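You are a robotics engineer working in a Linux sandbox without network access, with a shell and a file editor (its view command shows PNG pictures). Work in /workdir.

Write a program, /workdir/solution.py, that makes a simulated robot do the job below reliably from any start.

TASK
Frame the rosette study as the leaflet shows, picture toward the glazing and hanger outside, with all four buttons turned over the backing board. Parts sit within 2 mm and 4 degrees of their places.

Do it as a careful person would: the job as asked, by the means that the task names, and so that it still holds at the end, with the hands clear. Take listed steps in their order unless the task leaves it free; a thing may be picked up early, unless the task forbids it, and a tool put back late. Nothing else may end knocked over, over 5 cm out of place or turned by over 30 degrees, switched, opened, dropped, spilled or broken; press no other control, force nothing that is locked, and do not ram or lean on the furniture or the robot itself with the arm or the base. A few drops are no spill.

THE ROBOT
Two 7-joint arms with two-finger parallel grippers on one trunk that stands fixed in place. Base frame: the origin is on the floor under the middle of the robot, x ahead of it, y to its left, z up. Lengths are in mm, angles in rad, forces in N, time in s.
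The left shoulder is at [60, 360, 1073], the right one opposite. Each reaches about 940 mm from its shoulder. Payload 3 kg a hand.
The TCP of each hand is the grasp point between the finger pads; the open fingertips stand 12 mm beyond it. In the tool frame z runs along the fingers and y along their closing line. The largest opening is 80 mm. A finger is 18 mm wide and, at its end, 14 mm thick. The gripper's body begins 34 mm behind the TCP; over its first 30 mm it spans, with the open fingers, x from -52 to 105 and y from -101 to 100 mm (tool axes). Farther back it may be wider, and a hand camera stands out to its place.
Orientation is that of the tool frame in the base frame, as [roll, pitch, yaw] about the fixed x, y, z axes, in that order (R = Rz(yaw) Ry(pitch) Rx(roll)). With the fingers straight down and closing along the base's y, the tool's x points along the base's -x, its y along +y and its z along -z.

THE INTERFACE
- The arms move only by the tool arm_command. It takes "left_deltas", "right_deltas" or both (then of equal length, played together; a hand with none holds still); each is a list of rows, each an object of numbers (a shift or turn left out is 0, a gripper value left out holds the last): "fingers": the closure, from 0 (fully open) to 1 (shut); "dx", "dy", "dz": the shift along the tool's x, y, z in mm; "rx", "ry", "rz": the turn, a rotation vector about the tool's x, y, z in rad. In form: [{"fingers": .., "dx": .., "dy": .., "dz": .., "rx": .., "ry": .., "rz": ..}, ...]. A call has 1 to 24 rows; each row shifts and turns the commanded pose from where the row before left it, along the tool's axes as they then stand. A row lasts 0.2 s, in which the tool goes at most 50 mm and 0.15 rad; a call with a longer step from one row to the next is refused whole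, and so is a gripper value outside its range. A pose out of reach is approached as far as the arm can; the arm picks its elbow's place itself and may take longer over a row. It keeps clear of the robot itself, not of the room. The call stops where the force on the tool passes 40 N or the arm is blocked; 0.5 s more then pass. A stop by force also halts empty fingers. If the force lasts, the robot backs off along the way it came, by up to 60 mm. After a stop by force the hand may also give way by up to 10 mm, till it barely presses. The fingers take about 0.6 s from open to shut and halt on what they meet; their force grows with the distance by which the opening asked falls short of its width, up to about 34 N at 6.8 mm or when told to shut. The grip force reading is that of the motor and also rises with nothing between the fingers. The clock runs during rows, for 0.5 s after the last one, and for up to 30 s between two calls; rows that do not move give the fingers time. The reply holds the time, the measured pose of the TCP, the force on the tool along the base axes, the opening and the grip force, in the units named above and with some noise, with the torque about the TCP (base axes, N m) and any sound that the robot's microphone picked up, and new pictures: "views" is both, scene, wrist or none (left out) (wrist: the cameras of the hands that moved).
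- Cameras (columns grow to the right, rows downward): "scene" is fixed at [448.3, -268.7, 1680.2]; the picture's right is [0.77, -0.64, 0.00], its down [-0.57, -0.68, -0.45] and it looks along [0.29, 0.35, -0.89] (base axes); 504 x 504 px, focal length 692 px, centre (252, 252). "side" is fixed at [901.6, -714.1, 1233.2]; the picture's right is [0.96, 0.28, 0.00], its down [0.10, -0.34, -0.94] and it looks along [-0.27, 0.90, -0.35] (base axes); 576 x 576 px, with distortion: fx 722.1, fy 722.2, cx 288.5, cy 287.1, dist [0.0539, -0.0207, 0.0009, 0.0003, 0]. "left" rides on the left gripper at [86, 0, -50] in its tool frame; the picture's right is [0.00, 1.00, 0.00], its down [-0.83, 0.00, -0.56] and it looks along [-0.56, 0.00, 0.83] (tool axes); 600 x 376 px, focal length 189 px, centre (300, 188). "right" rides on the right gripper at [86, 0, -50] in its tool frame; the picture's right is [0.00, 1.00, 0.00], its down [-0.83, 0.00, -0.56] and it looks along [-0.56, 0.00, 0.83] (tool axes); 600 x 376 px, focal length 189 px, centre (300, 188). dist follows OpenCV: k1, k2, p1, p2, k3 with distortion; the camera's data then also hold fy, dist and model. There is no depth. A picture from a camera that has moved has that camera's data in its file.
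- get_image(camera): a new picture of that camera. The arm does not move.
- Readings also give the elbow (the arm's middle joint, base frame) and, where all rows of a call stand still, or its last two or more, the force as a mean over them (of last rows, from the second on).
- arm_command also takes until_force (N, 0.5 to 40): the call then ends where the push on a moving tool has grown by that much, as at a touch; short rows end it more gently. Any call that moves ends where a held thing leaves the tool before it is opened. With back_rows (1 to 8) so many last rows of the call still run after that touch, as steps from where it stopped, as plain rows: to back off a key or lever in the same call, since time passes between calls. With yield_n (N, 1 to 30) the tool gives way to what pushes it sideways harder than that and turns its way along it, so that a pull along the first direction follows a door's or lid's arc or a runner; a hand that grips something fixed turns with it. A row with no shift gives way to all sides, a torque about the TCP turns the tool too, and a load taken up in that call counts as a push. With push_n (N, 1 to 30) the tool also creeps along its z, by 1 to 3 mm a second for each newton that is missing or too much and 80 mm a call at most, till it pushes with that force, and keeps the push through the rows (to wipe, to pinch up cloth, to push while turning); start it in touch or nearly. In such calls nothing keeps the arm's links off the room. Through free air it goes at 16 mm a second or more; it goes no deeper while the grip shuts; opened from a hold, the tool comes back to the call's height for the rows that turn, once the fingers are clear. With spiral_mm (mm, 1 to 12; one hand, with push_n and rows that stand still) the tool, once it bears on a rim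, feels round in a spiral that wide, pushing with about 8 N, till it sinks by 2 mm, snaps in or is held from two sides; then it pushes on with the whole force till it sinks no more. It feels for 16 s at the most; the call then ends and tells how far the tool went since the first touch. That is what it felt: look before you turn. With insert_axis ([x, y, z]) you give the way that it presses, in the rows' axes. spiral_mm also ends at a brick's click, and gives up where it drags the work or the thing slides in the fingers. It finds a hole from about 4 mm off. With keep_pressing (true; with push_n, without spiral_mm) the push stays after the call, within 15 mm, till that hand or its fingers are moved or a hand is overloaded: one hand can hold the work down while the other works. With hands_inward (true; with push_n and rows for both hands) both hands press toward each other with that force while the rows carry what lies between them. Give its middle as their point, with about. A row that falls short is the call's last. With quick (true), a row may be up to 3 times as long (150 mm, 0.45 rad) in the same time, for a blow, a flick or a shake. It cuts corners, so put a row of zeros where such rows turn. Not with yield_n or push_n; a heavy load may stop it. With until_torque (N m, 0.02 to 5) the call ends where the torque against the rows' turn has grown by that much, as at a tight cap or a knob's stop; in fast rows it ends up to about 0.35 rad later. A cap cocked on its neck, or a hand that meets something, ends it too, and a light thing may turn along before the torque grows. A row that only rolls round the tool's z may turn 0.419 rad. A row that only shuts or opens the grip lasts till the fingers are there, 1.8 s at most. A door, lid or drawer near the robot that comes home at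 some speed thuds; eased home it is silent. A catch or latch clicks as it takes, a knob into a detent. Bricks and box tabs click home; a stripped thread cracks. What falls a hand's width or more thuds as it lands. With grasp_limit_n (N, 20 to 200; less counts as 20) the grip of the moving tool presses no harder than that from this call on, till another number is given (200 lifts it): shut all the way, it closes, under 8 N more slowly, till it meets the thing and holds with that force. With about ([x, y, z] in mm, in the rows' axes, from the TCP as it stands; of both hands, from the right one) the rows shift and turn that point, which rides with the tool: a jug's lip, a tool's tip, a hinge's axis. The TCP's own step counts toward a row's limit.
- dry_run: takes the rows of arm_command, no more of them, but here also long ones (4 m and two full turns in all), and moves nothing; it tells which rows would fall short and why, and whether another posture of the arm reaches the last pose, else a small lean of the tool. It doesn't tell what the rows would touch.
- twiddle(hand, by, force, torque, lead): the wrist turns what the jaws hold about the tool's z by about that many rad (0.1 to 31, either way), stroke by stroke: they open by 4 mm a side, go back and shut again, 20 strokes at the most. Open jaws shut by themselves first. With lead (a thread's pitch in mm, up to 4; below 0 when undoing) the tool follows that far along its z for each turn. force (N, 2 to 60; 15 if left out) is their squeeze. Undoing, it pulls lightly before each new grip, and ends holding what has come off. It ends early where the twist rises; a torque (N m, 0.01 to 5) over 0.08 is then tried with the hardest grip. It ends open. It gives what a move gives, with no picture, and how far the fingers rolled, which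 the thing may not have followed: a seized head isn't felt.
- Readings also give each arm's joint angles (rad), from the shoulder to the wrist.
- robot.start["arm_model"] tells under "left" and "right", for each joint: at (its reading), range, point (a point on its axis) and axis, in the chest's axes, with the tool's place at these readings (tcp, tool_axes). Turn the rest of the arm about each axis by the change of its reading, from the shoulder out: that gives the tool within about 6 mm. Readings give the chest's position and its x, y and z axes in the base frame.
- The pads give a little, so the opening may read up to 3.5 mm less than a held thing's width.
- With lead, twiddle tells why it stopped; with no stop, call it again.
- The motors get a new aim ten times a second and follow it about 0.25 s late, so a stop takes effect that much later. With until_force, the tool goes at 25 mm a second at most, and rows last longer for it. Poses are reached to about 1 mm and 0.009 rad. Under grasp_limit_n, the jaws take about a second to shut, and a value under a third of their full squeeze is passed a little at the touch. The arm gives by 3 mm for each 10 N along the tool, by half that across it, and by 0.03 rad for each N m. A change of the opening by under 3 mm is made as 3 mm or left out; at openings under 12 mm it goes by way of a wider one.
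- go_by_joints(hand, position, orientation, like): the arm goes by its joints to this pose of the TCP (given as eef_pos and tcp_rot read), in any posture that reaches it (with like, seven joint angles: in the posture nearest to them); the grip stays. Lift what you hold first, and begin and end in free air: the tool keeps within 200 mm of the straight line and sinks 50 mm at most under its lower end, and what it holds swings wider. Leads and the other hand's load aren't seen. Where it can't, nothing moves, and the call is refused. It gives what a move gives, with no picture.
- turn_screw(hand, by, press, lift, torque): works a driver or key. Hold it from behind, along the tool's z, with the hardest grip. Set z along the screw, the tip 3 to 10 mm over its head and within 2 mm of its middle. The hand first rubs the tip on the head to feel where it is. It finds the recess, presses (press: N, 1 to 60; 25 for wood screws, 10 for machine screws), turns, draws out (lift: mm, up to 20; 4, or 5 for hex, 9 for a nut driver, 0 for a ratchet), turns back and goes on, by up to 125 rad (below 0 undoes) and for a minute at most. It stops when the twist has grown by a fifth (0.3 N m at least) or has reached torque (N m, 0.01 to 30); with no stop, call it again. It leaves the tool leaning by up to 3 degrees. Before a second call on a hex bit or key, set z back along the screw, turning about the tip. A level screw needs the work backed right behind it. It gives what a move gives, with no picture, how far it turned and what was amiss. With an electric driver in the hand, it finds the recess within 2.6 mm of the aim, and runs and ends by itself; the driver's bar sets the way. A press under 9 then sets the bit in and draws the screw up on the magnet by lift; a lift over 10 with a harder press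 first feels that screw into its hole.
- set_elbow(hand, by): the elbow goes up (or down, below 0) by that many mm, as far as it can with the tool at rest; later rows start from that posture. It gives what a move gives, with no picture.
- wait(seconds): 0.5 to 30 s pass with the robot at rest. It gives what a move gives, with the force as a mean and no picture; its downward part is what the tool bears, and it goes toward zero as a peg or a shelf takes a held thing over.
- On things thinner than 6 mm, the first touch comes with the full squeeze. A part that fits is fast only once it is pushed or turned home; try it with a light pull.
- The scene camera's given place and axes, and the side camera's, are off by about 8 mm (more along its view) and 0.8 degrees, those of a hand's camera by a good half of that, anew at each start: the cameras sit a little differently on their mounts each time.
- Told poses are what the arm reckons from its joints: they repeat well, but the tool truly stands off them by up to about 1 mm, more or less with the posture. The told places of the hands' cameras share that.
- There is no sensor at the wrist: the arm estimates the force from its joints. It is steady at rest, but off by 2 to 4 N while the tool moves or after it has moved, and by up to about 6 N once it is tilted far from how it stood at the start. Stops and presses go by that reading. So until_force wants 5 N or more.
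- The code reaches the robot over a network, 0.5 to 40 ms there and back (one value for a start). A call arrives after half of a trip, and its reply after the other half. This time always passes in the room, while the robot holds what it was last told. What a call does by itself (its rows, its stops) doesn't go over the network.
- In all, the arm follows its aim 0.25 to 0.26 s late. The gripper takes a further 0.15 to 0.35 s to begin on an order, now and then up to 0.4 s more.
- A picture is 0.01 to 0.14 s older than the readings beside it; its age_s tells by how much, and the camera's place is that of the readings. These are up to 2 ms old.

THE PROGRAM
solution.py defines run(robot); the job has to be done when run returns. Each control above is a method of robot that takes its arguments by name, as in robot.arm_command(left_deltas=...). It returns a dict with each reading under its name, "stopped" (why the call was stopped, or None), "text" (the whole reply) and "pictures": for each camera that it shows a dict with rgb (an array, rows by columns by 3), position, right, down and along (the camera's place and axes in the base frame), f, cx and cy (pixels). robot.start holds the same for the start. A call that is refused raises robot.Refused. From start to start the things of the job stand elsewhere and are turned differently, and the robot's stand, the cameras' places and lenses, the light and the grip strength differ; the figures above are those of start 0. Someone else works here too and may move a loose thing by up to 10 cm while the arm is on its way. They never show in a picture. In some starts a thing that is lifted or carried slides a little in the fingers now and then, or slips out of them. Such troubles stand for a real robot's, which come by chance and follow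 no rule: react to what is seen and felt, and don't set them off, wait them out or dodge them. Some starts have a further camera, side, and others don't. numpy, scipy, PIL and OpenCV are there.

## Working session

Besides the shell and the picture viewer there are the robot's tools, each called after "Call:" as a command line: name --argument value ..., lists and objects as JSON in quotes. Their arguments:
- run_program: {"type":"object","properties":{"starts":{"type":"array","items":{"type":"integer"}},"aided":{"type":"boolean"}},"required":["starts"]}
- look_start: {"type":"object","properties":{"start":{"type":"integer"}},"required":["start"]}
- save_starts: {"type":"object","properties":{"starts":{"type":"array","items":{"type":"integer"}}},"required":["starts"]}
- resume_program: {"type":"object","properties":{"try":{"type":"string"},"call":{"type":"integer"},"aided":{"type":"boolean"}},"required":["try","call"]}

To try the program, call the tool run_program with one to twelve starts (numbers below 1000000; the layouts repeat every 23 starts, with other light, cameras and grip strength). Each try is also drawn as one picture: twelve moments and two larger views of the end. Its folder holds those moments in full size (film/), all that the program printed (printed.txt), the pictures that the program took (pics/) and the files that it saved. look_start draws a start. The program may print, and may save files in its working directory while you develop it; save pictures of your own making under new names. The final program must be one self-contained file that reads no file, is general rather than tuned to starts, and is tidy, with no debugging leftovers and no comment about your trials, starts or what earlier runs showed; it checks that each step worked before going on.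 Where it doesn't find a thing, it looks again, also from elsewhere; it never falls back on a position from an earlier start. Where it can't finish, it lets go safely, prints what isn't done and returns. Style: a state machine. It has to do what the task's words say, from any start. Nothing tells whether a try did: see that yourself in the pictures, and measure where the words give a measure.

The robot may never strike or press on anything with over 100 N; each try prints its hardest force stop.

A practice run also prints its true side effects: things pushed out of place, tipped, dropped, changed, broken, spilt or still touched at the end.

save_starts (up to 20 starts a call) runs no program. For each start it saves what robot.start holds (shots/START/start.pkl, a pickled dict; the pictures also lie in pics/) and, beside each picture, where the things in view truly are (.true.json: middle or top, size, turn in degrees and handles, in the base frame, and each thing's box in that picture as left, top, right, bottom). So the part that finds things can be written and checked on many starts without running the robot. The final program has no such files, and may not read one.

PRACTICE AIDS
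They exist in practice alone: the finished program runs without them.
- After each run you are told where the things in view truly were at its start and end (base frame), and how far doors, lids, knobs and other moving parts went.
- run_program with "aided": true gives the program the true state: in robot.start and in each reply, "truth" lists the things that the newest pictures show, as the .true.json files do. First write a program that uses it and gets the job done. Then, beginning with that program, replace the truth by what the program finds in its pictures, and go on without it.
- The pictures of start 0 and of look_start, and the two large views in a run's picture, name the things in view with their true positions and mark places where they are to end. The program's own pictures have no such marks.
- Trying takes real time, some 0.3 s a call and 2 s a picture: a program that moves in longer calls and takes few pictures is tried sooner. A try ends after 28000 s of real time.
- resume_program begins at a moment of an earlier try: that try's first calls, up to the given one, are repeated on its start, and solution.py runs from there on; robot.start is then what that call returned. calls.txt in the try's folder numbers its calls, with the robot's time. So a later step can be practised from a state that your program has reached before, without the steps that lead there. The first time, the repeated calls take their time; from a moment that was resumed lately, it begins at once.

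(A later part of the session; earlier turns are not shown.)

Call:
run_program --starts '[1000,1001,1002,1003,1004,1005,1006,1007,1008,1009,1010,1011]' --aided true

```text
start 1000: the program ran to its end; ended at 382 s after 256 calls; force stops 0; side effects: none; picture: runs/033_start1000/film.png
truly, at the start (base frame, mm): picture frame middle [489.0, -255.0, 769.0], turned -179.0 degrees; glazing pane middle [444.0, -521.0, 821.0], turned -123.0 degrees; window mount middle [475.0, -541.0, 821.0], turned -123.0 degrees; rosette study middle [504.0, -560.0, 821.0], turned -123.0 degrees; backing board middle [535.0, -580.0, 821.0], turned -123.0 degrees; front turn button middle [478.0, -190.0, 782.0], turned to 0.0 degrees (shut 0.0, open 90.0); framing rack middle [494.0, -553.0, 797.0], turned -123.0 degrees; left turn button middle [577.0, -243.0, 782.0], turned to 0.0 degrees (shut 0.0, open 90.0); framing leaflet middle [715.0, -256.0, 893.0], turned -90.0 degrees; right turn button middle [401.0, -267.0, 782.0], turned to 0.0 degrees (shut 0.0, open 90.0); back turn button middle [500.0, -321.0, 782.0], turned to 0.0 degrees (shut 0.0, open 90.0); brush drawer middle [546.0, -210.0, 648.0], slid to 0.0 (shut 0.0, open 300.0)
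truly, at the end (base frame, mm): picture frame middle [491.0, -248.0, 769.0], turned -174.0 degrees; glazing pane middle [491.0, -249.0, 768.0], turned -173.0 degrees; window mount middle [491.0, -248.0, 771.0], turned -174.0 degrees; rosette study middle [491.0, -248.0, 773.0], turned -174.0 degrees; backing board middle [491.0, -248.0, 777.0], turned -174.0 degrees; front turn button middle [484.0, -192.0, 782.0], turned to 90.0 degrees (shut 0.0, open 90.0); back turn button middle [497.0, -304.0, 782.0], turned to 89.7 degrees (shut 0.0, open 90.0); right turn button middle [413.0, -257.0, 782.0], turned to 90.2 degrees (shut 0.0, open 90.0); left turn button middle [568.0, -239.0, 782.0], turned to 88.9 degrees (shut 0.0, open 90.0); framing leaflet middle [715.0, -256.0, 893.0], turned -90.0 degrees; brush drawer middle [546.0, -210.0, 648.0], slid to 0.0 (shut 0.0, open 300.0); framing rack middle [493.0, -552.0, 797.0], turned -125.0 degrees
truly, parts that move: front turn button turns from 0 (shut) to 90 (open) degrees: 0 at the start, 0 to 90 on the way, 90 at the end; left turn button turns from 0 (shut) to 90 (open) degrees: 0 at the start, 0 to 89 on the way, 88.9 at the end; right turn button turns from 0 (shut) to 90 (open) degrees: 0 at the start, 0 to 90.2 on the way, 90.2 at the end; back turn button turns from 0 (shut) to 90 (open) degrees: 0 at the start, 0 to 89.7 on the way, 89.7 at the end; brush drawer slides from 0 (shut) to 300 (open) mm: 0 at the start, 0 to 0 on the way, 0 at the end; mixing flap turns from 0 (shut) to 180 (open) degrees: 180 at the start, 180 to 180 on the way, 180 at the end

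start 1001: the program ran to its end; ended at 419 s after 298 calls; force stops 0; side effects: none; picture: runs/033_start1001/film.png
truly, at the start (base frame, mm): picture frame middle [652.0, 27.0, 769.0], turned -51.0 degrees; glazing pane middle [778.0, -169.0, 821.0], turned -62.0 degrees; window mount middle [811.0, -151.0, 821.0], turned -62.0 degrees; rosette study middle [842.0, -135.0, 821.0], turned -62.0 degrees; backing board middle [875.0, -118.0, 821.0], turned -62.0 degrees; left turn button middle [589.0, 89.0, 782.0], turned to 0.0 degrees (shut 0.0, open 90.0); framing leaflet middle [798.0, 206.0, 893.0], turned -46.0 degrees; back turn button middle [697.0, 76.0, 782.0], turned to 0.0 degrees (shut 0.0, open 90.0); front turn button middle [607.0, -22.0, 782.0], turned to 0.0 degrees (shut 0.0, open 90.0); right turn button middle [715.0, -35.0, 782.0], turned to 0.0 degrees (shut 0.0, open 90.0); brush drawer middle [640.0, 132.0, 648.0], slid to 0.0 (shut 0.0, open 300.0)
truly, at the end (base frame, mm): picture frame middle [652.0, 28.0, 769.0], turned -50.0 degrees; glazing pane middle [653.0, 28.0, 768.0], turned -50.0 degrees; window mount middle [652.0, 28.0, 771.0], turned -50.0 degrees; rosette study middle [652.0, 28.0, 773.0], turned -50.0 degrees; backing board middle [652.0, 28.0, 777.0], turned -50.0 degrees; front turn button middle [609.0, -8.0, 782.0], turned to 89.7 degrees (shut 0.0, open 90.0); back turn button middle [695.0, 64.0, 782.0], turned to 88.8 degrees (shut 0.0, open 90.0); left turn button middle [602.0, 88.0, 782.0], turned to 89.0 degrees (shut 0.0, open 90.0); right turn button middle [703.0, -32.0, 782.0], turned to 89.6 degrees (shut 0.0, open 90.0); framing leaflet middle [798.0, 206.0, 893.0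], turned -46.0 degrees; framing rack middle [829.0, -141.0, 797.0], turned -62.0 degrees; brush drawer middle [640.0, 132.0, 648.0], slid to 0.0 (shut 0.0, open 300.0); small watercolour block cover middle [458.0, 869.0, 872.0], turned to -0.0 degrees (shut 0.0, open 180.0)
truly, parts that move: left turn button turns from 0 (shut) to 90 (open) degrees: 0 at the start, 0 to 89 on the way, 89 at the end; back turn button turns from 0 (shut) to 90 (open) degrees: 0 at the start, 0 to 88.8 on the way, 88.8 at the end; front turn button turns from 0 (shut) to 90 (open) degrees: 0 at the start, 0 to 89.7 on the way, 89.7 at the end; right turn button turns from 0 (shut) to 90 (open) degrees: 0 at the start, 0 to 89.6 on the way, 89.6 at the end; brush drawer slides from 0 (shut) to 300 (open) mm: 0 at the start, 0 to 0 on the way, 0 at the end; small watercolour block cover turns from 0 (shut) to 180 (open) degrees: -0 at the start, -0 to -0 on the way, -0 at the end; mixing flap turns from 0 (shut) to 180 (open) degrees: 180 at the start, 180 to 180 on the way, 180 at the end
pick: the right hand fell short: None
recover: the right hand fell short: None
recover: the right hand fell short: out of reach
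recover: the right hand fell short: out of reach

start 1002: the program ran to its end; ended at 332 s after 196 calls; force stops 0; side effects: none; picture: runs/033_start1002/film.png
truly, at the start (base frame, mm): picture frame middle [634.0, 103.0, 769.0], turned -123.0 degrees; glazing pane middle [790.0, -117.0, 821.0], turned -31.0 degrees; window mount middle [809.0, -85.0, 821.0], turned -31.0 degrees; rosette study middle [826.0, -55.0, 821.0], turned -31.0 degrees; backing board middle [845.0, -23.0, 821.0], turned -31.0 degrees; front turn button middle [573.0, 131.0, 782.0], turned to 0.0 degrees (shut 0.0, open 90.0); left turn button middle [674.0, 182.0, 782.0], turned to 0.0 degrees (shut 0.0, open 90.0); right turn button middle [594.0, 24.0, 782.0], turned to 0.0 degrees (shut 0.0, open 90.0); back turn button middle [694.0, 76.0, 782.0], turned to 0.0 degrees (shut 0.0, open 90.0); framing leaflet middle [792.0, 277.0, 893.0], turned -44.0 degrees; brush drawer middle [640.0, 202.0, 648.0], slid to 0.0 (shut 0.0, open 300.0); framing rack middle [820.0, -66.0, 797.0], turned -31.0 degrees
truly, at the end (base frame, mm): picture frame middle [631.0, 105.0, 769.0], turned -124.0 degrees; glazing pane middle [631.0, 106.0, 768.0], turned 56.0 degrees; window mount middle [796.0, -82.0, 821.0], turned -31.0 degrees; rosette study middle [827.0, -53.0, 821.0], turned -31.0 degrees; backing board middle [846.0, -22.0, 821.0], turned -31.0 degrees; framing rack middle [820.0, -64.0, 797.0], turned -31.0 degrees; back turn button middle [692.0, 76.0, 782.0], turned to 0.0 degrees (shut 0.0, open 90.0); right turn button middle [590.0, 26.0, 782.0], turned to 0.0 degrees (shut 0.0, open 90.0); left turn button middle [672.0, 183.0, 782.0], turned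 to 0.0 degrees (shut 0.0, open 90.0); front turn button middle [571.0, 133.0, 782.0], turned to 0.0 degrees (shut 0.0, open 90.0); blank sheet middle [1018.0, -268.0, 760.0], its own corners [[907.0, -271.0, 761.0], [1031.0, -379.0, 761.0], [1130.0, -266.0, 761.0], [1005.0, -158.0, 761.0]], 100% lying open; framing leaflet middle [792.0, 277.0, 893.0], turned -44.0 degrees; flower painting middle [1070.0, 123.0, 761.0], its own corners [[956.0, 125.0, 762.0], [1083.0, 13.0, 763.0], [1181.0, 120.0, 762.0], [1060.0, 233.0, 762.0]], 100% lying open
truly, parts that move: front turn button turns from 0 (shut) to 90 (open) degrees: 0 at the start, 0 to 0 on the way, 0 at the end; left turn button turns from 0 (shut) to 90 (open) degrees: 0 at the start, 0 to 0 on the way, 0 at the end; right turn button turns from 0 (shut) to 90 (open) degrees: 0 at the start, 0 to 0 on the way, 0 at the end; back turn button turns from 0 (shut) to 90 (open) degrees: 0 at the start, 0 to 0 on the way, 0 at the end; brush drawer slides from 0 (shut) to 300 (open) mm: 0 at the start, 0 to 0 on the way, 0 at the end; mixing flap turns from 0 (shut) to 180 (open) degrees: 180 at the start, 180 to 180 on the way, 180 at the end
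pick: the right hand fell short: stopped in row 5 (right hand): the held thing left the tool; the commanded pose is now the measured one
choose: the next step is out of reach
choose: the next step is out of reach
choose: the next step is out of reach
choose: the next step is out of reach
choose: the next step is out of reach
choose: the next step is out of reach
choose: the next step is out of reach
choose: the next step is out of reach
choose: the next step is out of reach
choose: the next step is out of reach
choose: the next step is out of reach
choose: the next step is out of reach
Not done: the window mount isn't in the frame.
Not done: the rosette study isn't in the frame.
Not done: the backing board isn't in the frame.
Not done: 4 of the buttons aren't turned.

start 1003: the program ran to its end; ended at 394 s after 268 calls; force stops 0; side effects: none; picture: runs/033_start1003/film.png
truly, at the start (base frame, mm): picture frame middle [658.0, 21.0, 769.0], turned 53.0 degrees; glazing pane middle [802.0, -178.0, 821.0], turned -19.0 degrees; window mount middle [814.0, -142.0, 821.0], turned -19.0 degrees; rosette study middle [825.0, -110.0, 821.0], turned -19.0 degrees; backing board middle [838.0, -75.0, 821.0], turned -19.0 degrees; back turn button middle [600.0, 53.0, 782.0], turned to 0.0 degrees (shut 0.0, open 90.0); right turn button middle [703.0, 97.0, 782.0], turned to 0.0 degrees (shut 0.0, open 90.0); left turn button middle [613.0, -55.0, 782.0], turned to 0.0 degrees (shut 0.0, open 90.0); framing leaflet middle [765.0, 252.0, 893.0], turned -44.0 degrees; front turn button middle [717.0, -11.0, 782.0], turned to 0.0 degrees (shut 0.0, open 90.0); brush drawer middle [605.0, 167.0, 648.0], slid to 0.0 (shut 0.0, open 300.0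)
truly, at the end (base frame, mm): picture frame middle [652.0, 25.0, 769.0], turned 54.0 degrees; glazing pane middle [651.0, 25.0, 768.0], turned 54.0 degrees; window mount middle [652.0, 24.0, 771.0], turned 54.0 degrees; rosette study middle [651.0, 25.0, 773.0], turned 53.0 degrees; backing board middle [651.0, 25.0, 777.0], turned 53.0 degrees; back turn button middle [606.0, 58.0, 782.0], turned to 88.9 degrees (shut 0.0, open 90.0); front turn button middle [697.0, -9.0, 782.0], turned to 89.8 degrees (shut 0.0, open 90.0); left turn button middle [605.0, -38.0, 782.0], turned to 90.0 degrees (shut 0.0, open 90.0); right turn button middle [698.0, 87.0, 782.0], turned to 90.0 degrees (shut 0.0, open 90.0); framing leaflet middle [765.0, 252.0, 893.0], turned -44.0 degrees; framing rack middle [820.0, -124.0, 797.0], turned -19.0 degrees; brush drawer middle [605.0, 167.0, 648.0], slid to 0.0 (shut 0.0, open 300.0); flower painting middle [1034.0, 87.0, 761.0], its own corners [[921.0, 90.0, 762.0], [1047.0, -22.0, 763.0], [1145.0, 84.0, 762.0], [1025.0, 198.0, 762.0]], 100% lying open
truly, parts that move: back turn button turns from 0 (shut) to 90 (open) degrees: 0 at the start, 0 to 89 on the way, 88.9 at the end; right turn button turns from 0 (shut) to 90 (open) degrees: 0 at the start, 0 to 90 on the way, 90 at the end; left turn button turns from 0 (shut) to 90 (open) degrees: 0 at the start, 0 to 90 on the way, 90 at the end; front turn button turns from 0 (shut) to 90 (open) degrees: 0 at the start, 0 to 89.8 on the way, 89.8 at the end; brush drawer slides from 0 (shut) to 300 (open) mm: 0 at the start, 0 to 0 on the way, 0 at the end; mixing flap turns from 0 (shut) to 180 (open) degrees: 180 at the start, 180 to 180 on the way, 180 at the end
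pick: the right hand fell short: stopped in row 4 (right hand): the held thing left the tool; the commanded pose is now the measured one

start 1004: the program ran to its end; ended at 404 s after 286 calls; force stops 0; side effects: none; picture: runs/033_start1004/film.png
truly, at the start (base frame, mm): picture frame middle [570.0, 173.0, 769.0], turned 34.0 degrees; glazing pane middle [735.0, -60.0, 821.0], turned -75.0 degrees; window mount middle [771.0, -50.0, 821.0], turned -75.0 degrees; rosette study middle [804.0, -41.0, 821.0], turned -75.0 degrees; backing board middle [840.0, -32.0, 821.0], turned -75.0 degrees; back turn button middle [525.0, 222.0, 782.0], turned to 0.0 degrees (shut 0.0, open 90.0); right turn button middle [637.0, 230.0, 782.0], turned to 0.0 degrees (shut 0.0, open 90.0); front turn button middle [616.0, 124.0, 782.0], turned to 0.0 degrees (shut 0.0, open 90.0); left turn button middle [503.0, 115.0, 782.0], turned to 0.0 degrees (shut 0.0, open 90.0); framing leaflet middle [756.0, 325.0, 893.0], turned -45.0 degrees; brush drawer middle [605.0, 238.0, 648.0], slid to 0.0 (shut 0.0, open 300.0); framing rack middle [792.0, -45.0, 797.0], turned -75.0 degrees
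truly, at the end (base frame, mm): picture frame middle [573.0, 181.0, 769.0], turned 34.0 degrees; glazing pane middle [572.0, 182.0, 768.0], turned 34.0 degrees; window mount middle [573.0, 182.0, 771.0], turned 34.0 degrees; rosette study middle [573.0, 182.0, 773.0], turned 34.0 degrees; backing board middle [573.0, 182.0, 777.0], turned 34.0 degrees; front turn button middle [604.0, 135.0, 782.0], turned to 89.8 degrees (shut 0.0, open 90.0); back turn button middle [541.0, 228.0, 782.0], turned to 90.2 degrees (shut 0.0, open 90.0); left turn button middle [508.0, 138.0, 782.0], turned to 88.3 degrees (shut 0.0, open 90.0); right turn button middle [638.0, 225.0, 782.0], turned to 89.9 degrees (shut 0.0, open 90.0); framing leaflet middle [756.0, 325.0, 893.0], turned -45.0 degrees; brush drawer middle [605.0, 238.0, 648.0], slid to 0.0 (shut 0.0, open 300.0); framing rack middle [791.0, -45.0, 797.0], turned -74.0 degrees
truly, parts that move: back turn button turns from 0 (shut) to 90 (open) degrees: 0 at the start, 0 to 90.2 on the way, 90.2 at the end; right turn button turns from 0 (shut) to 90 (open) degrees: 0 at the start, 0 to 89.9 on the way, 89.9 at the end; front turn button turns from 0 (shut) to 90 (open) degrees: 0 at the start, 0 to 89.8 on the way, 89.8 at the end; left turn button turns from 0 (shut) to 90 (open) degrees: 0 at the start, 0 to 88.4 on the way, 88.3 at the end; brush drawer slides from 0 (shut) to 300 (open) mm: 0 at the start, 0 to 0 on the way, 0 at the end; mixing flap turns from 0 (shut) to 180 (open) degrees: 180 at the start, 180 to 180 on the way, 180 at the end

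start 1005: the program ran to its end; ended at 311 s after 212 calls; force stops 0; side effects: none; picture: runs/033_start1005/film.png
truly, at the start (base frame, mm): picture frame middle [507.0, 163.0, 769.0], turned -88.0 degrees; glazing pane middle [496.0, -145.0, 821.0], turned -79.0 degrees; window mount middle [533.0, -138.0, 821.0], turned -79.0 degrees; rosette study middle [567.0, -131.0, 821.0], turned -79.0 degrees; backing board middle [603.0, -124.0, 821.0], turned -79.0 degrees; left turn button middle [494.0, 251.0, 782.0], turned to 0.0 degrees (shut 0.0, open 90.0); front turn button middle [441.0, 151.0, 782.0], turned to 0.0 degrees (shut 0.0, open 90.0); back turn button middle [572.0, 175.0, 782.0], turned to 0.0 degrees (shut 0.0, open 90.0); right turn button middle [519.0, 75.0, 782.0], turned to 0.0 degrees (shut 0.0, open 90.0); blank sheet middle [530.0, -360.0, 760.0], its own corners [[449.0, -283.0, 761.0], [461.0, -448.0, 761.0], [610.0, -437.0, 761.0], [599.0, -273.0, 761.0]], 100% lying open; framing rack middle [555.0, -133.0, 797.0], turned -79.0 degrees; paper towel middle [770.0, -295.0, 760.0], its own corners [[717.0, -214.0, 761.0], [690.0, -351.0, 760.0], [823.0, -377.0, 760.0], [849.0, -239.0, 761.0]], 100% lying open; framing leaflet middle [762.0, 191.0, 893.0], turned -88.0 degrees; mixing flap middle [790.0, -365.0, 772.0], turned to 180.0 degrees (shut 0.0, open 180.0); bronze pan middle [861.0, -275.0, 767.0], turned -90.0 degrees; copper pan middle [861.0, -291.0, 767.0], turned -90.0 degrees
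truly, at the end (base frame, mm): picture frame middle [512.0, 161.0, 769.0], turned -83.0 degrees; glazing pane middle [512.0, 162.0, 768.0], turned -83.0 degrees; window mount middle [511.0, 162.0, 771.0], turned -83.0 degrees; rosette study middle [511.0, 162.0, 773.0], turned -83.0 degrees; backing board middle [511.0, 161.0, 777.0], turned -83.0 degrees; back turn button middle [567.0, 168.0, 782.0], turned to 89.2 degrees (shut 0.0, open 90.0); front turn button middle [456.0, 155.0, 782.0], turned to 88.6 degrees (shut 0.0, open 90.0); right turn button middle [521.0, 84.0, 782.0], turned to 89.9 degrees (shut 0.0, open 90.0); left turn button middle [503.0, 239.0, 782.0], turned to 90.0 degrees (shut 0.0, open 90.0); framing leaflet middle [762.0, 191.0, 893.0], turned -88.0 degrees; brush drawer middle [596.0, 240.0, 648.0], slid to 0.0 (shut 0.0, open 300.0); framing rack middle [556.0, -133.0, 797.0], turned -81.0 degrees
truly, parts that move: left turn button turns from 0 (shut) to 90 (open) degrees: 0 at the start, 0 to 90 on the way, 90 at the end; front turn button turns from 0 (shut) to 90 (open) degrees: 0 at the start, 0 to 88.6 on the way, 88.6 at the end; back turn button turns from 0 (shut) to 90 (open) degrees: 0 at the start, 0 to 89.2 on the way, 89.2 at the end; right turn button turns from 0 (shut) to 90 (open) degrees: 0 at the start, 0 to 89.9 on the way, 89.9 at the end; mixing flap turns from 0 (shut) to 180 (open) degrees: 180 at the start, 180 to 180 on the way, 180 at the end; brush drawer slides from 0 (shut) to 300 (open) mm: 0 at the start, 0 to 0 on the way, 0 at the end

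start 1006: the program ran to its end; ended at 313 s after 216 calls; force stops 0; side effects: none; picture: runs/033_start1006/film.png
truly, at the start (base frame, mm): picture frame middle [566.0, 183.0, 769.0], turned 99.0 degrees; glazing pane middle [757.0, -63.0, 821.0], turned -52.0 degrees; window mount middle [786.0, -40.0, 821.0], turned -52.0 degrees; rosette study middle [813.0, -18.0, 821.0], turned -52.0 degrees; backing board middle [843.0, 4.0, 821.0], turned -52.0 degrees; right turn button middle [543.0, 269.0, 782.0], turned to 0.0 degrees (shut 0.0, open 90.0); back turn button middle [503.0, 163.0, 782.0], turned to 0.0 degrees (shut 0.0, open 90.0); front turn button middle [630.0, 203.0, 782.0], turned to 0.0 degrees (shut 0.0, open 90.0); left turn button middle [590.0, 98.0, 782.0], turned to 0.0 degrees (shut 0.0, open 90.0); framing leaflet middle [756.0, 325.0, 893.0], turned -45.0 degrees; framing rack middle [804.0, -26.0, 797.0], turned -52.0 degrees; blank sheet middle [983.0, -233.0, 760.0], its own corners [[871.0, -236.0, 761.0], [996.0, -344.0, 761.0], [1094.0, -231.0, 761.0], [970.0, -123.0, 761.0]], 100% lying open; brush drawer middle [605.0, 237.0, 648.0], slid to 0.0 (shut 0.0, open 300.0)
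truly, at the end (base frame, mm): picture frame middle [568.0, 189.0, 769.0], turned 100.0 degrees; glazing pane middle [569.0, 189.0, 768.0], turned -79.0 degrees; window mount middle [568.0, 190.0, 771.0], turned -80.0 degrees; rosette study middle [569.0, 189.0, 773.0], turned -80.0 degrees; backing board middle [568.0, 190.0, 777.0], turned -80.0 degrees; back turn button middle [513.0, 179.0, 782.0], turned to 90.4 degrees (shut 0.0, open 90.0); front turn button middle [623.0, 199.0, 782.0], turned to 89.5 degrees (shut 0.0, open 90.0); left turn button middle [582.0, 112.0, 782.0], turned to 90.2 degrees (shut 0.0, open 90.0); right turn button middle [554.0, 266.0, 782.0], turned to 89.7 degrees (shut 0.0, open 90.0); framing leaflet middle [756.0, 325.0, 893.0], turned -45.0 degrees; brush drawer middle [605.0, 237.0, 648.0], slid to 0.0 (shut 0.0, open 300.0); framing rack middle [801.0, -28.0, 797.0], turned -52.0 degrees
truly, parts that move: right turn button turns from 0 (shut) to 90 (open) degrees: 0 at the start, 0 to 89.7 on the way, 89.7 at the end; back turn button turns from 0 (shut) to 90 (open) degrees: 0 at the start, 0 to 90.4 on the way, 90.4 at the end; front turn button turns from 0 (shut) to 90 (open) degrees: 0 at the start, 0 to 89.5 on the way, 89.5 at the end; left turn button turns from 0 (shut) to 90 (open) degrees: 0 at the start, 0 to 90.2 on the way, 90.2 at the end; brush drawer slides from 0 (shut) to 300 (open) mm: 0 at the start, 0 to 0 on the way, 0 at the end

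start 1007: the program ran to its end; ended at 367 s after 257 calls; force stops 0; side effects: none; picture: runs/033_start1007/film.png
truly, at the start (base frame, mm): picture frame middle [580.0, -10.0, 769.0], turned 152.0 degrees; glazing pane middle [735.0, -247.0, 821.0], turned -27.0 degrees; window mount middle [752.0, -214.0, 821.0], turned -27.0 degrees; rosette study middle [768.0, -183.0, 821.0], turned -27.0 degrees; backing board middle [785.0, -150.0, 821.0], turned -27.0 degrees; framing leaflet middle [730.0, 151.0, 893.0], turned -45.0 degrees; front turn button middle [602.0, 53.0, 782.0], turned to 0.0 degrees (shut 0.0, open 90.0); right turn button middle [498.0, 22.0, 782.0], turned to 0.0 degrees (shut 0.0, open 90.0); left turn button middle [663.0, -42.0, 782.0], turned to 0.0 degrees (shut 0.0, open 90.0); back turn button middle [558.0, -73.0, 782.0], turned to 0.0 degrees (shut 0.0, open 90.0); pencil sketch middle [679.0, 467.0, 760.0], its own corners [[568.0, 484.0, 761.0], [672.0, 356.0, 761.0], [789.0, 450.0, 761.0], [685.0, 578.0, 761.0]], 100% lying open; mop brush middle [858.0, 345.0, 766.0], turned 48.0 degrees; round brush middle [888.0, 314.0, 764.0], turned 43.0 degrees; brush drawer middle [570.0, 61.0, 648.0], slid to 0.0 (shut 0.0, open 300.0); kneaded eraser middle [958.0, 193.0, 766.0]; framing rack middle [762.0, -194.0, 797.0], turned -27.0 degrees
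truly, at the end (base frame, mm): picture frame middle [535.0, -14.0, 769.0], turned 152.0 degrees; glazing pane middle [535.0, -14.0, 768.0], turned -28.0 degrees; window mount middle [535.0, -15.0, 771.0], turned -28.0 degrees; rosette study middle [535.0, -15.0, 773.0], turned -28.0 degrees; backing board middle [535.0, -15.0, 777.0], turned -28.0 degrees; back turn button middle [509.0, -63.0, 782.0], turned to 88.3 degrees (shut 0.0, open 90.0); front turn button middle [562.0, 36.0, 782.0], turned to 90.1 degrees (shut 0.0, open 90.0); left turn button middle [604.0, -51.0, 782.0], turned to 89.8 degrees (shut 0.0, open 90.0); right turn button middle [466.0, 23.0, 782.0], turned to 89.4 degrees (shut 0.0, open 90.0); framing leaflet middle [730.0, 151.0, 893.0], turned -45.0 degrees; brush drawer middle [570.0, 61.0, 648.0], slid to 0.0 (shut 0.0, open 300.0); framing rack middle [760.0, -196.0, 797.0], turned -28.0 degrees
truly, parts that move: front turn button turns from 0 (shut) to 90 (open) degrees: 0 at the start, 0 to 90.1 on the way, 90.1 at the end; right turn button turns from 0 (shut) to 90 (open) degrees: 0 at the start, 0 to 89.4 on the way, 89.4 at the end; left turn button turns from 0 (shut) to 90 (open) degrees: 0 at the start, 0 to 89.8 on the way, 89.8 at the end; back turn button turns from 0 (shut) to 90 (open) degrees: 0 at the start, 0 to 88.3 on the way, 88.3 at the end; brush drawer slides from 0 (shut) to 300 (open) mm: 0 at the start, 0 to 0 on the way, 0 at the end; mixing flap turns from 0 (shut) to 180 (open) degrees: 180 at the start, 180 to 180 on the way, 180 at the end

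start 1008: the program ran to its end; ended at 336 s after 220 calls; force stops 0; side effects: none; picture: runs/033_start1008/film.png
truly, at the start (base frame, mm): picture frame middle [442.0, -305.0, 769.0], turned -94.0 degrees; glazing pane middle [381.0, -644.0, 821.0], turned -73.0 degrees; window mount middle [417.0, -634.0, 821.0], turned -73.0 degrees; rosette study middle [450.0, -624.0, 821.0], turned -73.0 degrees; backing board middle [485.0, -613.0, 821.0], turned -73.0 degrees; front turn button middle [375.0, -310.0, 782.0], turned to 0.0 degrees (shut 0.0, open 90.0); right turn button middle [446.0, -393.0, 782.0], turned to 0.0 degrees (shut 0.0, open 90.0); back turn button middle [508.0, -299.0, 782.0], turned to 0.0 degrees (shut 0.0, open 90.0); left turn button middle [437.0, -216.0, 782.0], turned to 0.0 degrees (shut 0.0, open 90.0); framing rack middle [438.0, -627.0, 797.0], turned -73.0 degrees; framing leaflet middle [665.0, -305.0, 893.0], turned -90.0 degrees
truly, at the end (base frame, mm): picture frame middle [412.0, -305.0, 769.0], turned -93.0 degrees; glazing pane middle [411.0, -304.0, 768.0], turned 87.0 degrees; window mount middle [411.0, -304.0, 771.0], turned 87.0 degrees; rosette study middle [411.0, -305.0, 773.0], turned 87.0 degrees; backing board middle [411.0, -304.0, 777.0], turned 87.0 degrees; front turn button middle [356.0, -302.0, 782.0], turned to 90.1 degrees (shut 0.0, open 90.0); back turn button middle [468.0, -308.0, 782.0], turned to 89.7 degrees (shut 0.0, open 90.0); right turn button middle [408.0, -383.0, 782.0], turned to 89.8 degrees (shut 0.0, open 90.0); left turn button middle [417.0, -227.0, 782.0], turned to 90.0 degrees (shut 0.0, open 90.0); framing leaflet middle [665.0, -305.0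, 893.0], turned -90.0 degrees; brush drawer middle [496.0, -260.0, 648.0], slid to 0.0 (shut 0.0, open 300.0); framing rack middle [437.0, -628.0, 797.0], turned -73.0 degrees
truly, parts that move: front turn button turns from 0 (shut) to 90 (open) degrees: 0 at the start, 0 to 90.1 on the way, 90.1 at the end; right turn button turns from 0 (shut) to 90 (open) degrees: 0 at the start, 0 to 89.8 on the way, 89.8 at the end; back turn button turns from 0 (shut) to 90 (open) degrees: 0 at the start, 0 to 89.7 on the way, 89.7 at the end; left turn button turns from 0 (shut) to 90 (open) degrees: 0 at the start, 0 to 90 on the way, 90 at the end; brush drawer slides from 0 (shut) to 300 (open) mm: 0 at the start, 0 to 0 on the way, 0 at the end; mixing flap turns from 0 (shut) to 180 (open) degrees: 180 at the start, 180 to 180 on the way, 180 at the end

start 1009: the program ran to its end; ended at 388 s after 251 calls; force stops 0; side effects: none; picture: runs/033_start1009/film.png
truly, at the start (base frame, mm): picture frame middle [622.0, 64.0, 769.0], turned -66.0 degrees; glazing pane middle [803.0, -182.0, 821.0], turned -41.0 degrees; window mount middle [828.0, -154.0, 821.0], turned -41.0 degrees; rosette study middle [851.0, -128.0, 821.0], turned -41.0 degrees; backing board middle [875.0, -100.0, 821.0], turned -41.0 degrees; left turn button middle [578.0, 140.0, 782.0], turned to 0.0 degrees (shut 0.0, open 90.0); front turn button middle [566.0, 28.0, 782.0], turned to 0.0 degrees (shut 0.0, open 90.0); back turn button middle [679.0, 99.0, 782.0], turned to 0.0 degrees (shut 0.0, open 90.0); right turn button middle [667.0, -13.0, 782.0], turned to 0.0 degrees (shut 0.0, open 90.0); framing leaflet middle [827.0, 184.0, 893.0], turned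 -45.0 degrees; brush drawer middle [676.0, 96.0, 648.0], slid to 0.0 (shut 0.0, open 300.0); framing rack middle [842.0, -137.0, 797.0], turned -41.0 degrees
truly, at the end (base frame, mm): picture frame middle [615.0, 57.0, 769.0], turned -66.0 degrees; glazing pane middle [615.0, 57.0, 768.0], turned 114.0 degrees; window mount middle [616.0, 56.0, 771.0], turned 114.0 degrees; rosette study middle [616.0, 58.0, 773.0], turned 114.0 degrees; backing board middle [616.0, 56.0, 777.0], turned 114.0 degrees; back turn button middle [666.0, 79.0, 782.0], turned to 89.1 degrees (shut 0.0, open 90.0); front turn button middle [564.0, 34.0, 782.0], turned to 89.0 degrees (shut 0.0, open 90.0); right turn button middle [647.0, -15.0, 782.0], turned to 89.5 degrees (shut 0.0, open 90.0); left turn button middle [583.0, 128.0, 782.0], turned to 89.8 degrees (shut 0.0, open 90.0); framing leaflet middle [827.0, 184.0, 893.0], turned -45.0 degrees; brush drawer middle [676.0, 96.0, 648.0], slid to 0.0 (shut 0.0, open 300.0); framing rack middle [842.0, -138.0, 797.0], turned -41.0 degrees; small watercolour block cover middle [493.0, 834.0, 872.0], turned to -0.0 degrees (shut 0.0, open 180.0); small watercolour block middle [495.0, 835.0, 865.0], turned -53.0 degrees
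truly, parts that move: left turn button turns from 0 (shut) to 90 (open) degrees: 0 at the start, 0 to 89.8 on the way, 89.8 at the end; front turn button turns from 0 (shut) to 90 (open) degrees: 0 at the start, 0 to 89 on the way, 89 at the end; back turn button turns from 0 (shut) to 90 (open) degrees: 0 at the start, 0 to 89.1 on the way, 89.1 at the end; right turn button turns from 0 (shut) to 90 (open) degrees: 0 at the start, 0 to 89.5 on the way, 89.5 at the end; brush drawer slides from 0 (shut) to 300 (open) mm: 0 at the start, 0 to 0 on the way, 0 at the end; small watercolour block cover turns from 0 (shut) to 180 (open) degrees: -0 at the start, -0 to -0 on the way, -0 at the end

start 1010: the program ran to its end; ended at 321 s after 219 calls; force stops 0; side effects: none; picture: runs/033_start1010/film.png
truly, at the start (base frame, mm): picture frame middle [633.0, 118.0, 769.0], turned 163.0 degrees; glazing pane middle [750.0, -79.0, 821.0], turned -63.0 degrees; window mount middle [784.0, -62.0, 821.0], turned -63.0 degrees; rosette study middle [814.0, -46.0, 821.0], turned -63.0 degrees; backing board middle [847.0, -29.0, 821.0], turned -63.0 degrees; right turn button middle [546.0, 135.0, 782.0], turned to 0.0 degrees (shut 0.0, open 90.0); front turn button middle [643.0, 184.0, 782.0], turned to 0.0 degrees (shut 0.0, open 90.0); framing leaflet middle [756.0, 325.0, 893.0], turned -45.0 degrees; back turn button middle [623.0, 52.0, 782.0], turned to 0.0 degrees (shut 0.0, open 90.0); left turn button middle [720.0, 102.0, 782.0], turned to 0.0 degrees (shut 0.0, open 90.0); framing rack middle [803.0, -51.0, 797.0], turned -63.0 degrees; brush drawer middle [605.0, 238.0, 648.0], slid to 0.0 (shut 0.0, open 300.0)
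truly, at the end (base frame, mm): picture frame middle [631.0, 119.0, 769.0], turned 163.0 degrees; glazing pane middle [630.0, 118.0, 768.0], turned -18.0 degrees; window mount middle [631.0, 118.0, 771.0], turned -17.0 degrees; rosette study middle [631.0, 117.0, 773.0], turned -17.0 degrees; backing board middle [630.0, 118.0, 777.0], turned -18.0 degrees; back turn button middle [614.0, 65.0, 782.0], turned to 89.7 degrees (shut 0.0, open 90.0); front turn button middle [647.0, 172.0, 782.0], turned to 89.9 degrees (shut 0.0, open 90.0); left turn button middle [705.0, 95.0, 782.0], turned to 89.3 degrees (shut 0.0, open 90.0); right turn button middle [556.0, 142.0, 782.0], turned to 89.3 degrees (shut 0.0, open 90.0); framing leaflet middle [756.0, 325.0, 893.0], turned -45.0 degrees; framing rack middle [784.0, -47.0, 797.0], turned -63.0 degrees; brush drawer middle [605.0, 238.0, 648.0], slid to 0.0 (shut 0.0, open 300.0)
truly, parts that move: right turn button turns from 0 (shut) to 90 (open) degrees: 0 at the start, 0 to 89.3 on the way, 89.3 at the end; front turn button turns from 0 (shut) to 90 (open) degrees: 0 at the start, 0 to 89.9 on the way, 89.9 at the end; back turn button turns from 0 (shut) to 90 (open) degrees: 0 at the start, 0 to 89.7 on the way, 89.7 at the end; left turn button turns from 0 (shut) to 90 (open) degrees: 0 at the start, 0 to 89.3 on the way, 89.3 at the end; brush drawer slides from 0 (shut) to 300 (open) mm: 0 at the start, 0 to 0 on the way, 0 at the end; mixing flap turns from 0 (shut) to 180 (open) degrees: 180 at the start, 180 to 180 on the way, 180 at the end

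start 1011: the program ran to its end; ended at 358 s after 245 calls; force stops 0; side effects: none; picture: runs/033_start1011/film.png
truly, at the start (base frame, mm): picture frame middle [736.0, 130.0, 769.0], turned -112.0 degrees; glazing pane middle [710.0, -114.0, 821.0], turned -105.0 degrees; window mount middle [746.0, -123.0, 821.0], turned -105.0 degrees; rosette study middle [780.0, -132.0, 821.0], turned -105.0 degrees; backing board middle [815.0, -142.0, 821.0], turned -105.0 degrees; front turn button middle [671.0, 145.0, 782.0], turned to 0.0 degrees (shut 0.0, open 90.0); blank sheet middle [730.0, -360.0, 760.0], its own corners [[649.0, -283.0, 761.0], [661.0, -448.0, 761.0], [811.0, -437.0, 761.0], [799.0, -272.0, 761.0]], 100% lying open; left turn button middle [759.0, 215.0, 782.0], turned to 0.0 degrees (shut 0.0, open 90.0); right turn button middle [713.0, 45.0, 782.0], turned to 0.0 degrees (shut 0.0, open 90.0); back turn button middle [801.0, 115.0, 782.0], turned to 0.0 degrees (shut 0.0, open 90.0); framing rack middle [768.0, -129.0, 797.0], turned -105.0 degrees; framing leaflet middle [965.0, 195.0, 893.0], turned -90.0 degrees
truly, at the end (base frame, mm): picture frame middle [737.0, 130.0, 769.0], turned -113.0 degrees; glazing pane middle [736.0, 130.0, 768.0], turned -112.0 degrees; window mount middle [737.0, 130.0, 771.0], turned -112.0 degrees; rosette study middle [737.0, 130.0, 773.0], turned -112.0 degrees; backing board middle [737.0, 130.0, 777.0], turned -112.0 degrees; front turn button middle [685.0, 152.0, 782.0], turned to 91.2 degrees (shut 0.0, open 90.0); back turn button middle [789.0, 109.0, 782.0], turned to 90.0 degrees (shut 0.0, open 90.0); left turn button middle [767.0, 202.0, 782.0], turned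 to 89.7 degrees (shut 0.0, open 90.0); right turn button middle [707.0, 58.0, 782.0], turned to 87.8 degrees (shut 0.0, open 90.0); framing leaflet middle [965.0, 195.0, 893.0], turned -90.0 degrees; framing rack middle [766.0, -128.0, 797.0], turned -105.0 degrees; brush drawer middle [796.0, 240.0, 648.0], slid to 0.0 (shut 0.0, open 300.0); flower painting middle [1043.0, -120.0, 761.0], its own corners [[964.0, -38.0, 762.0], [975.0, -206.0, 763.0], [1120.0, -200.0, 762.0], [1114.0, -35.0, 762.0]], 100% lying open
truly, parts that move: front turn button turns from 0 (shut) to 90 (open) degrees: 0 at the start, 0 to 91.2 on the way, 91.2 at the end; left turn button turns from 0 (shut) to 90 (open) degrees: 0 at the start, 0 to 89.7 on the way, 89.7 at the end; right turn button turns from 0 (shut) to 90 (open) degrees: 0 at the start, 0 to 87.8 on the way, 87.8 at the end; back turn button turns from 0 (shut) to 90 (open) degrees: 0 at the start, 0 to 90 on the way, 90 at the end; brush drawer slides from 0 (shut) to 300 (open) mm: 0 at the start, 0 to 0 on the way, 0 at the end; mixing flap turns from 0 (shut) to 180 (open) degrees: 180 at the start, 180 to 180 on the way, 180 at the end
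```

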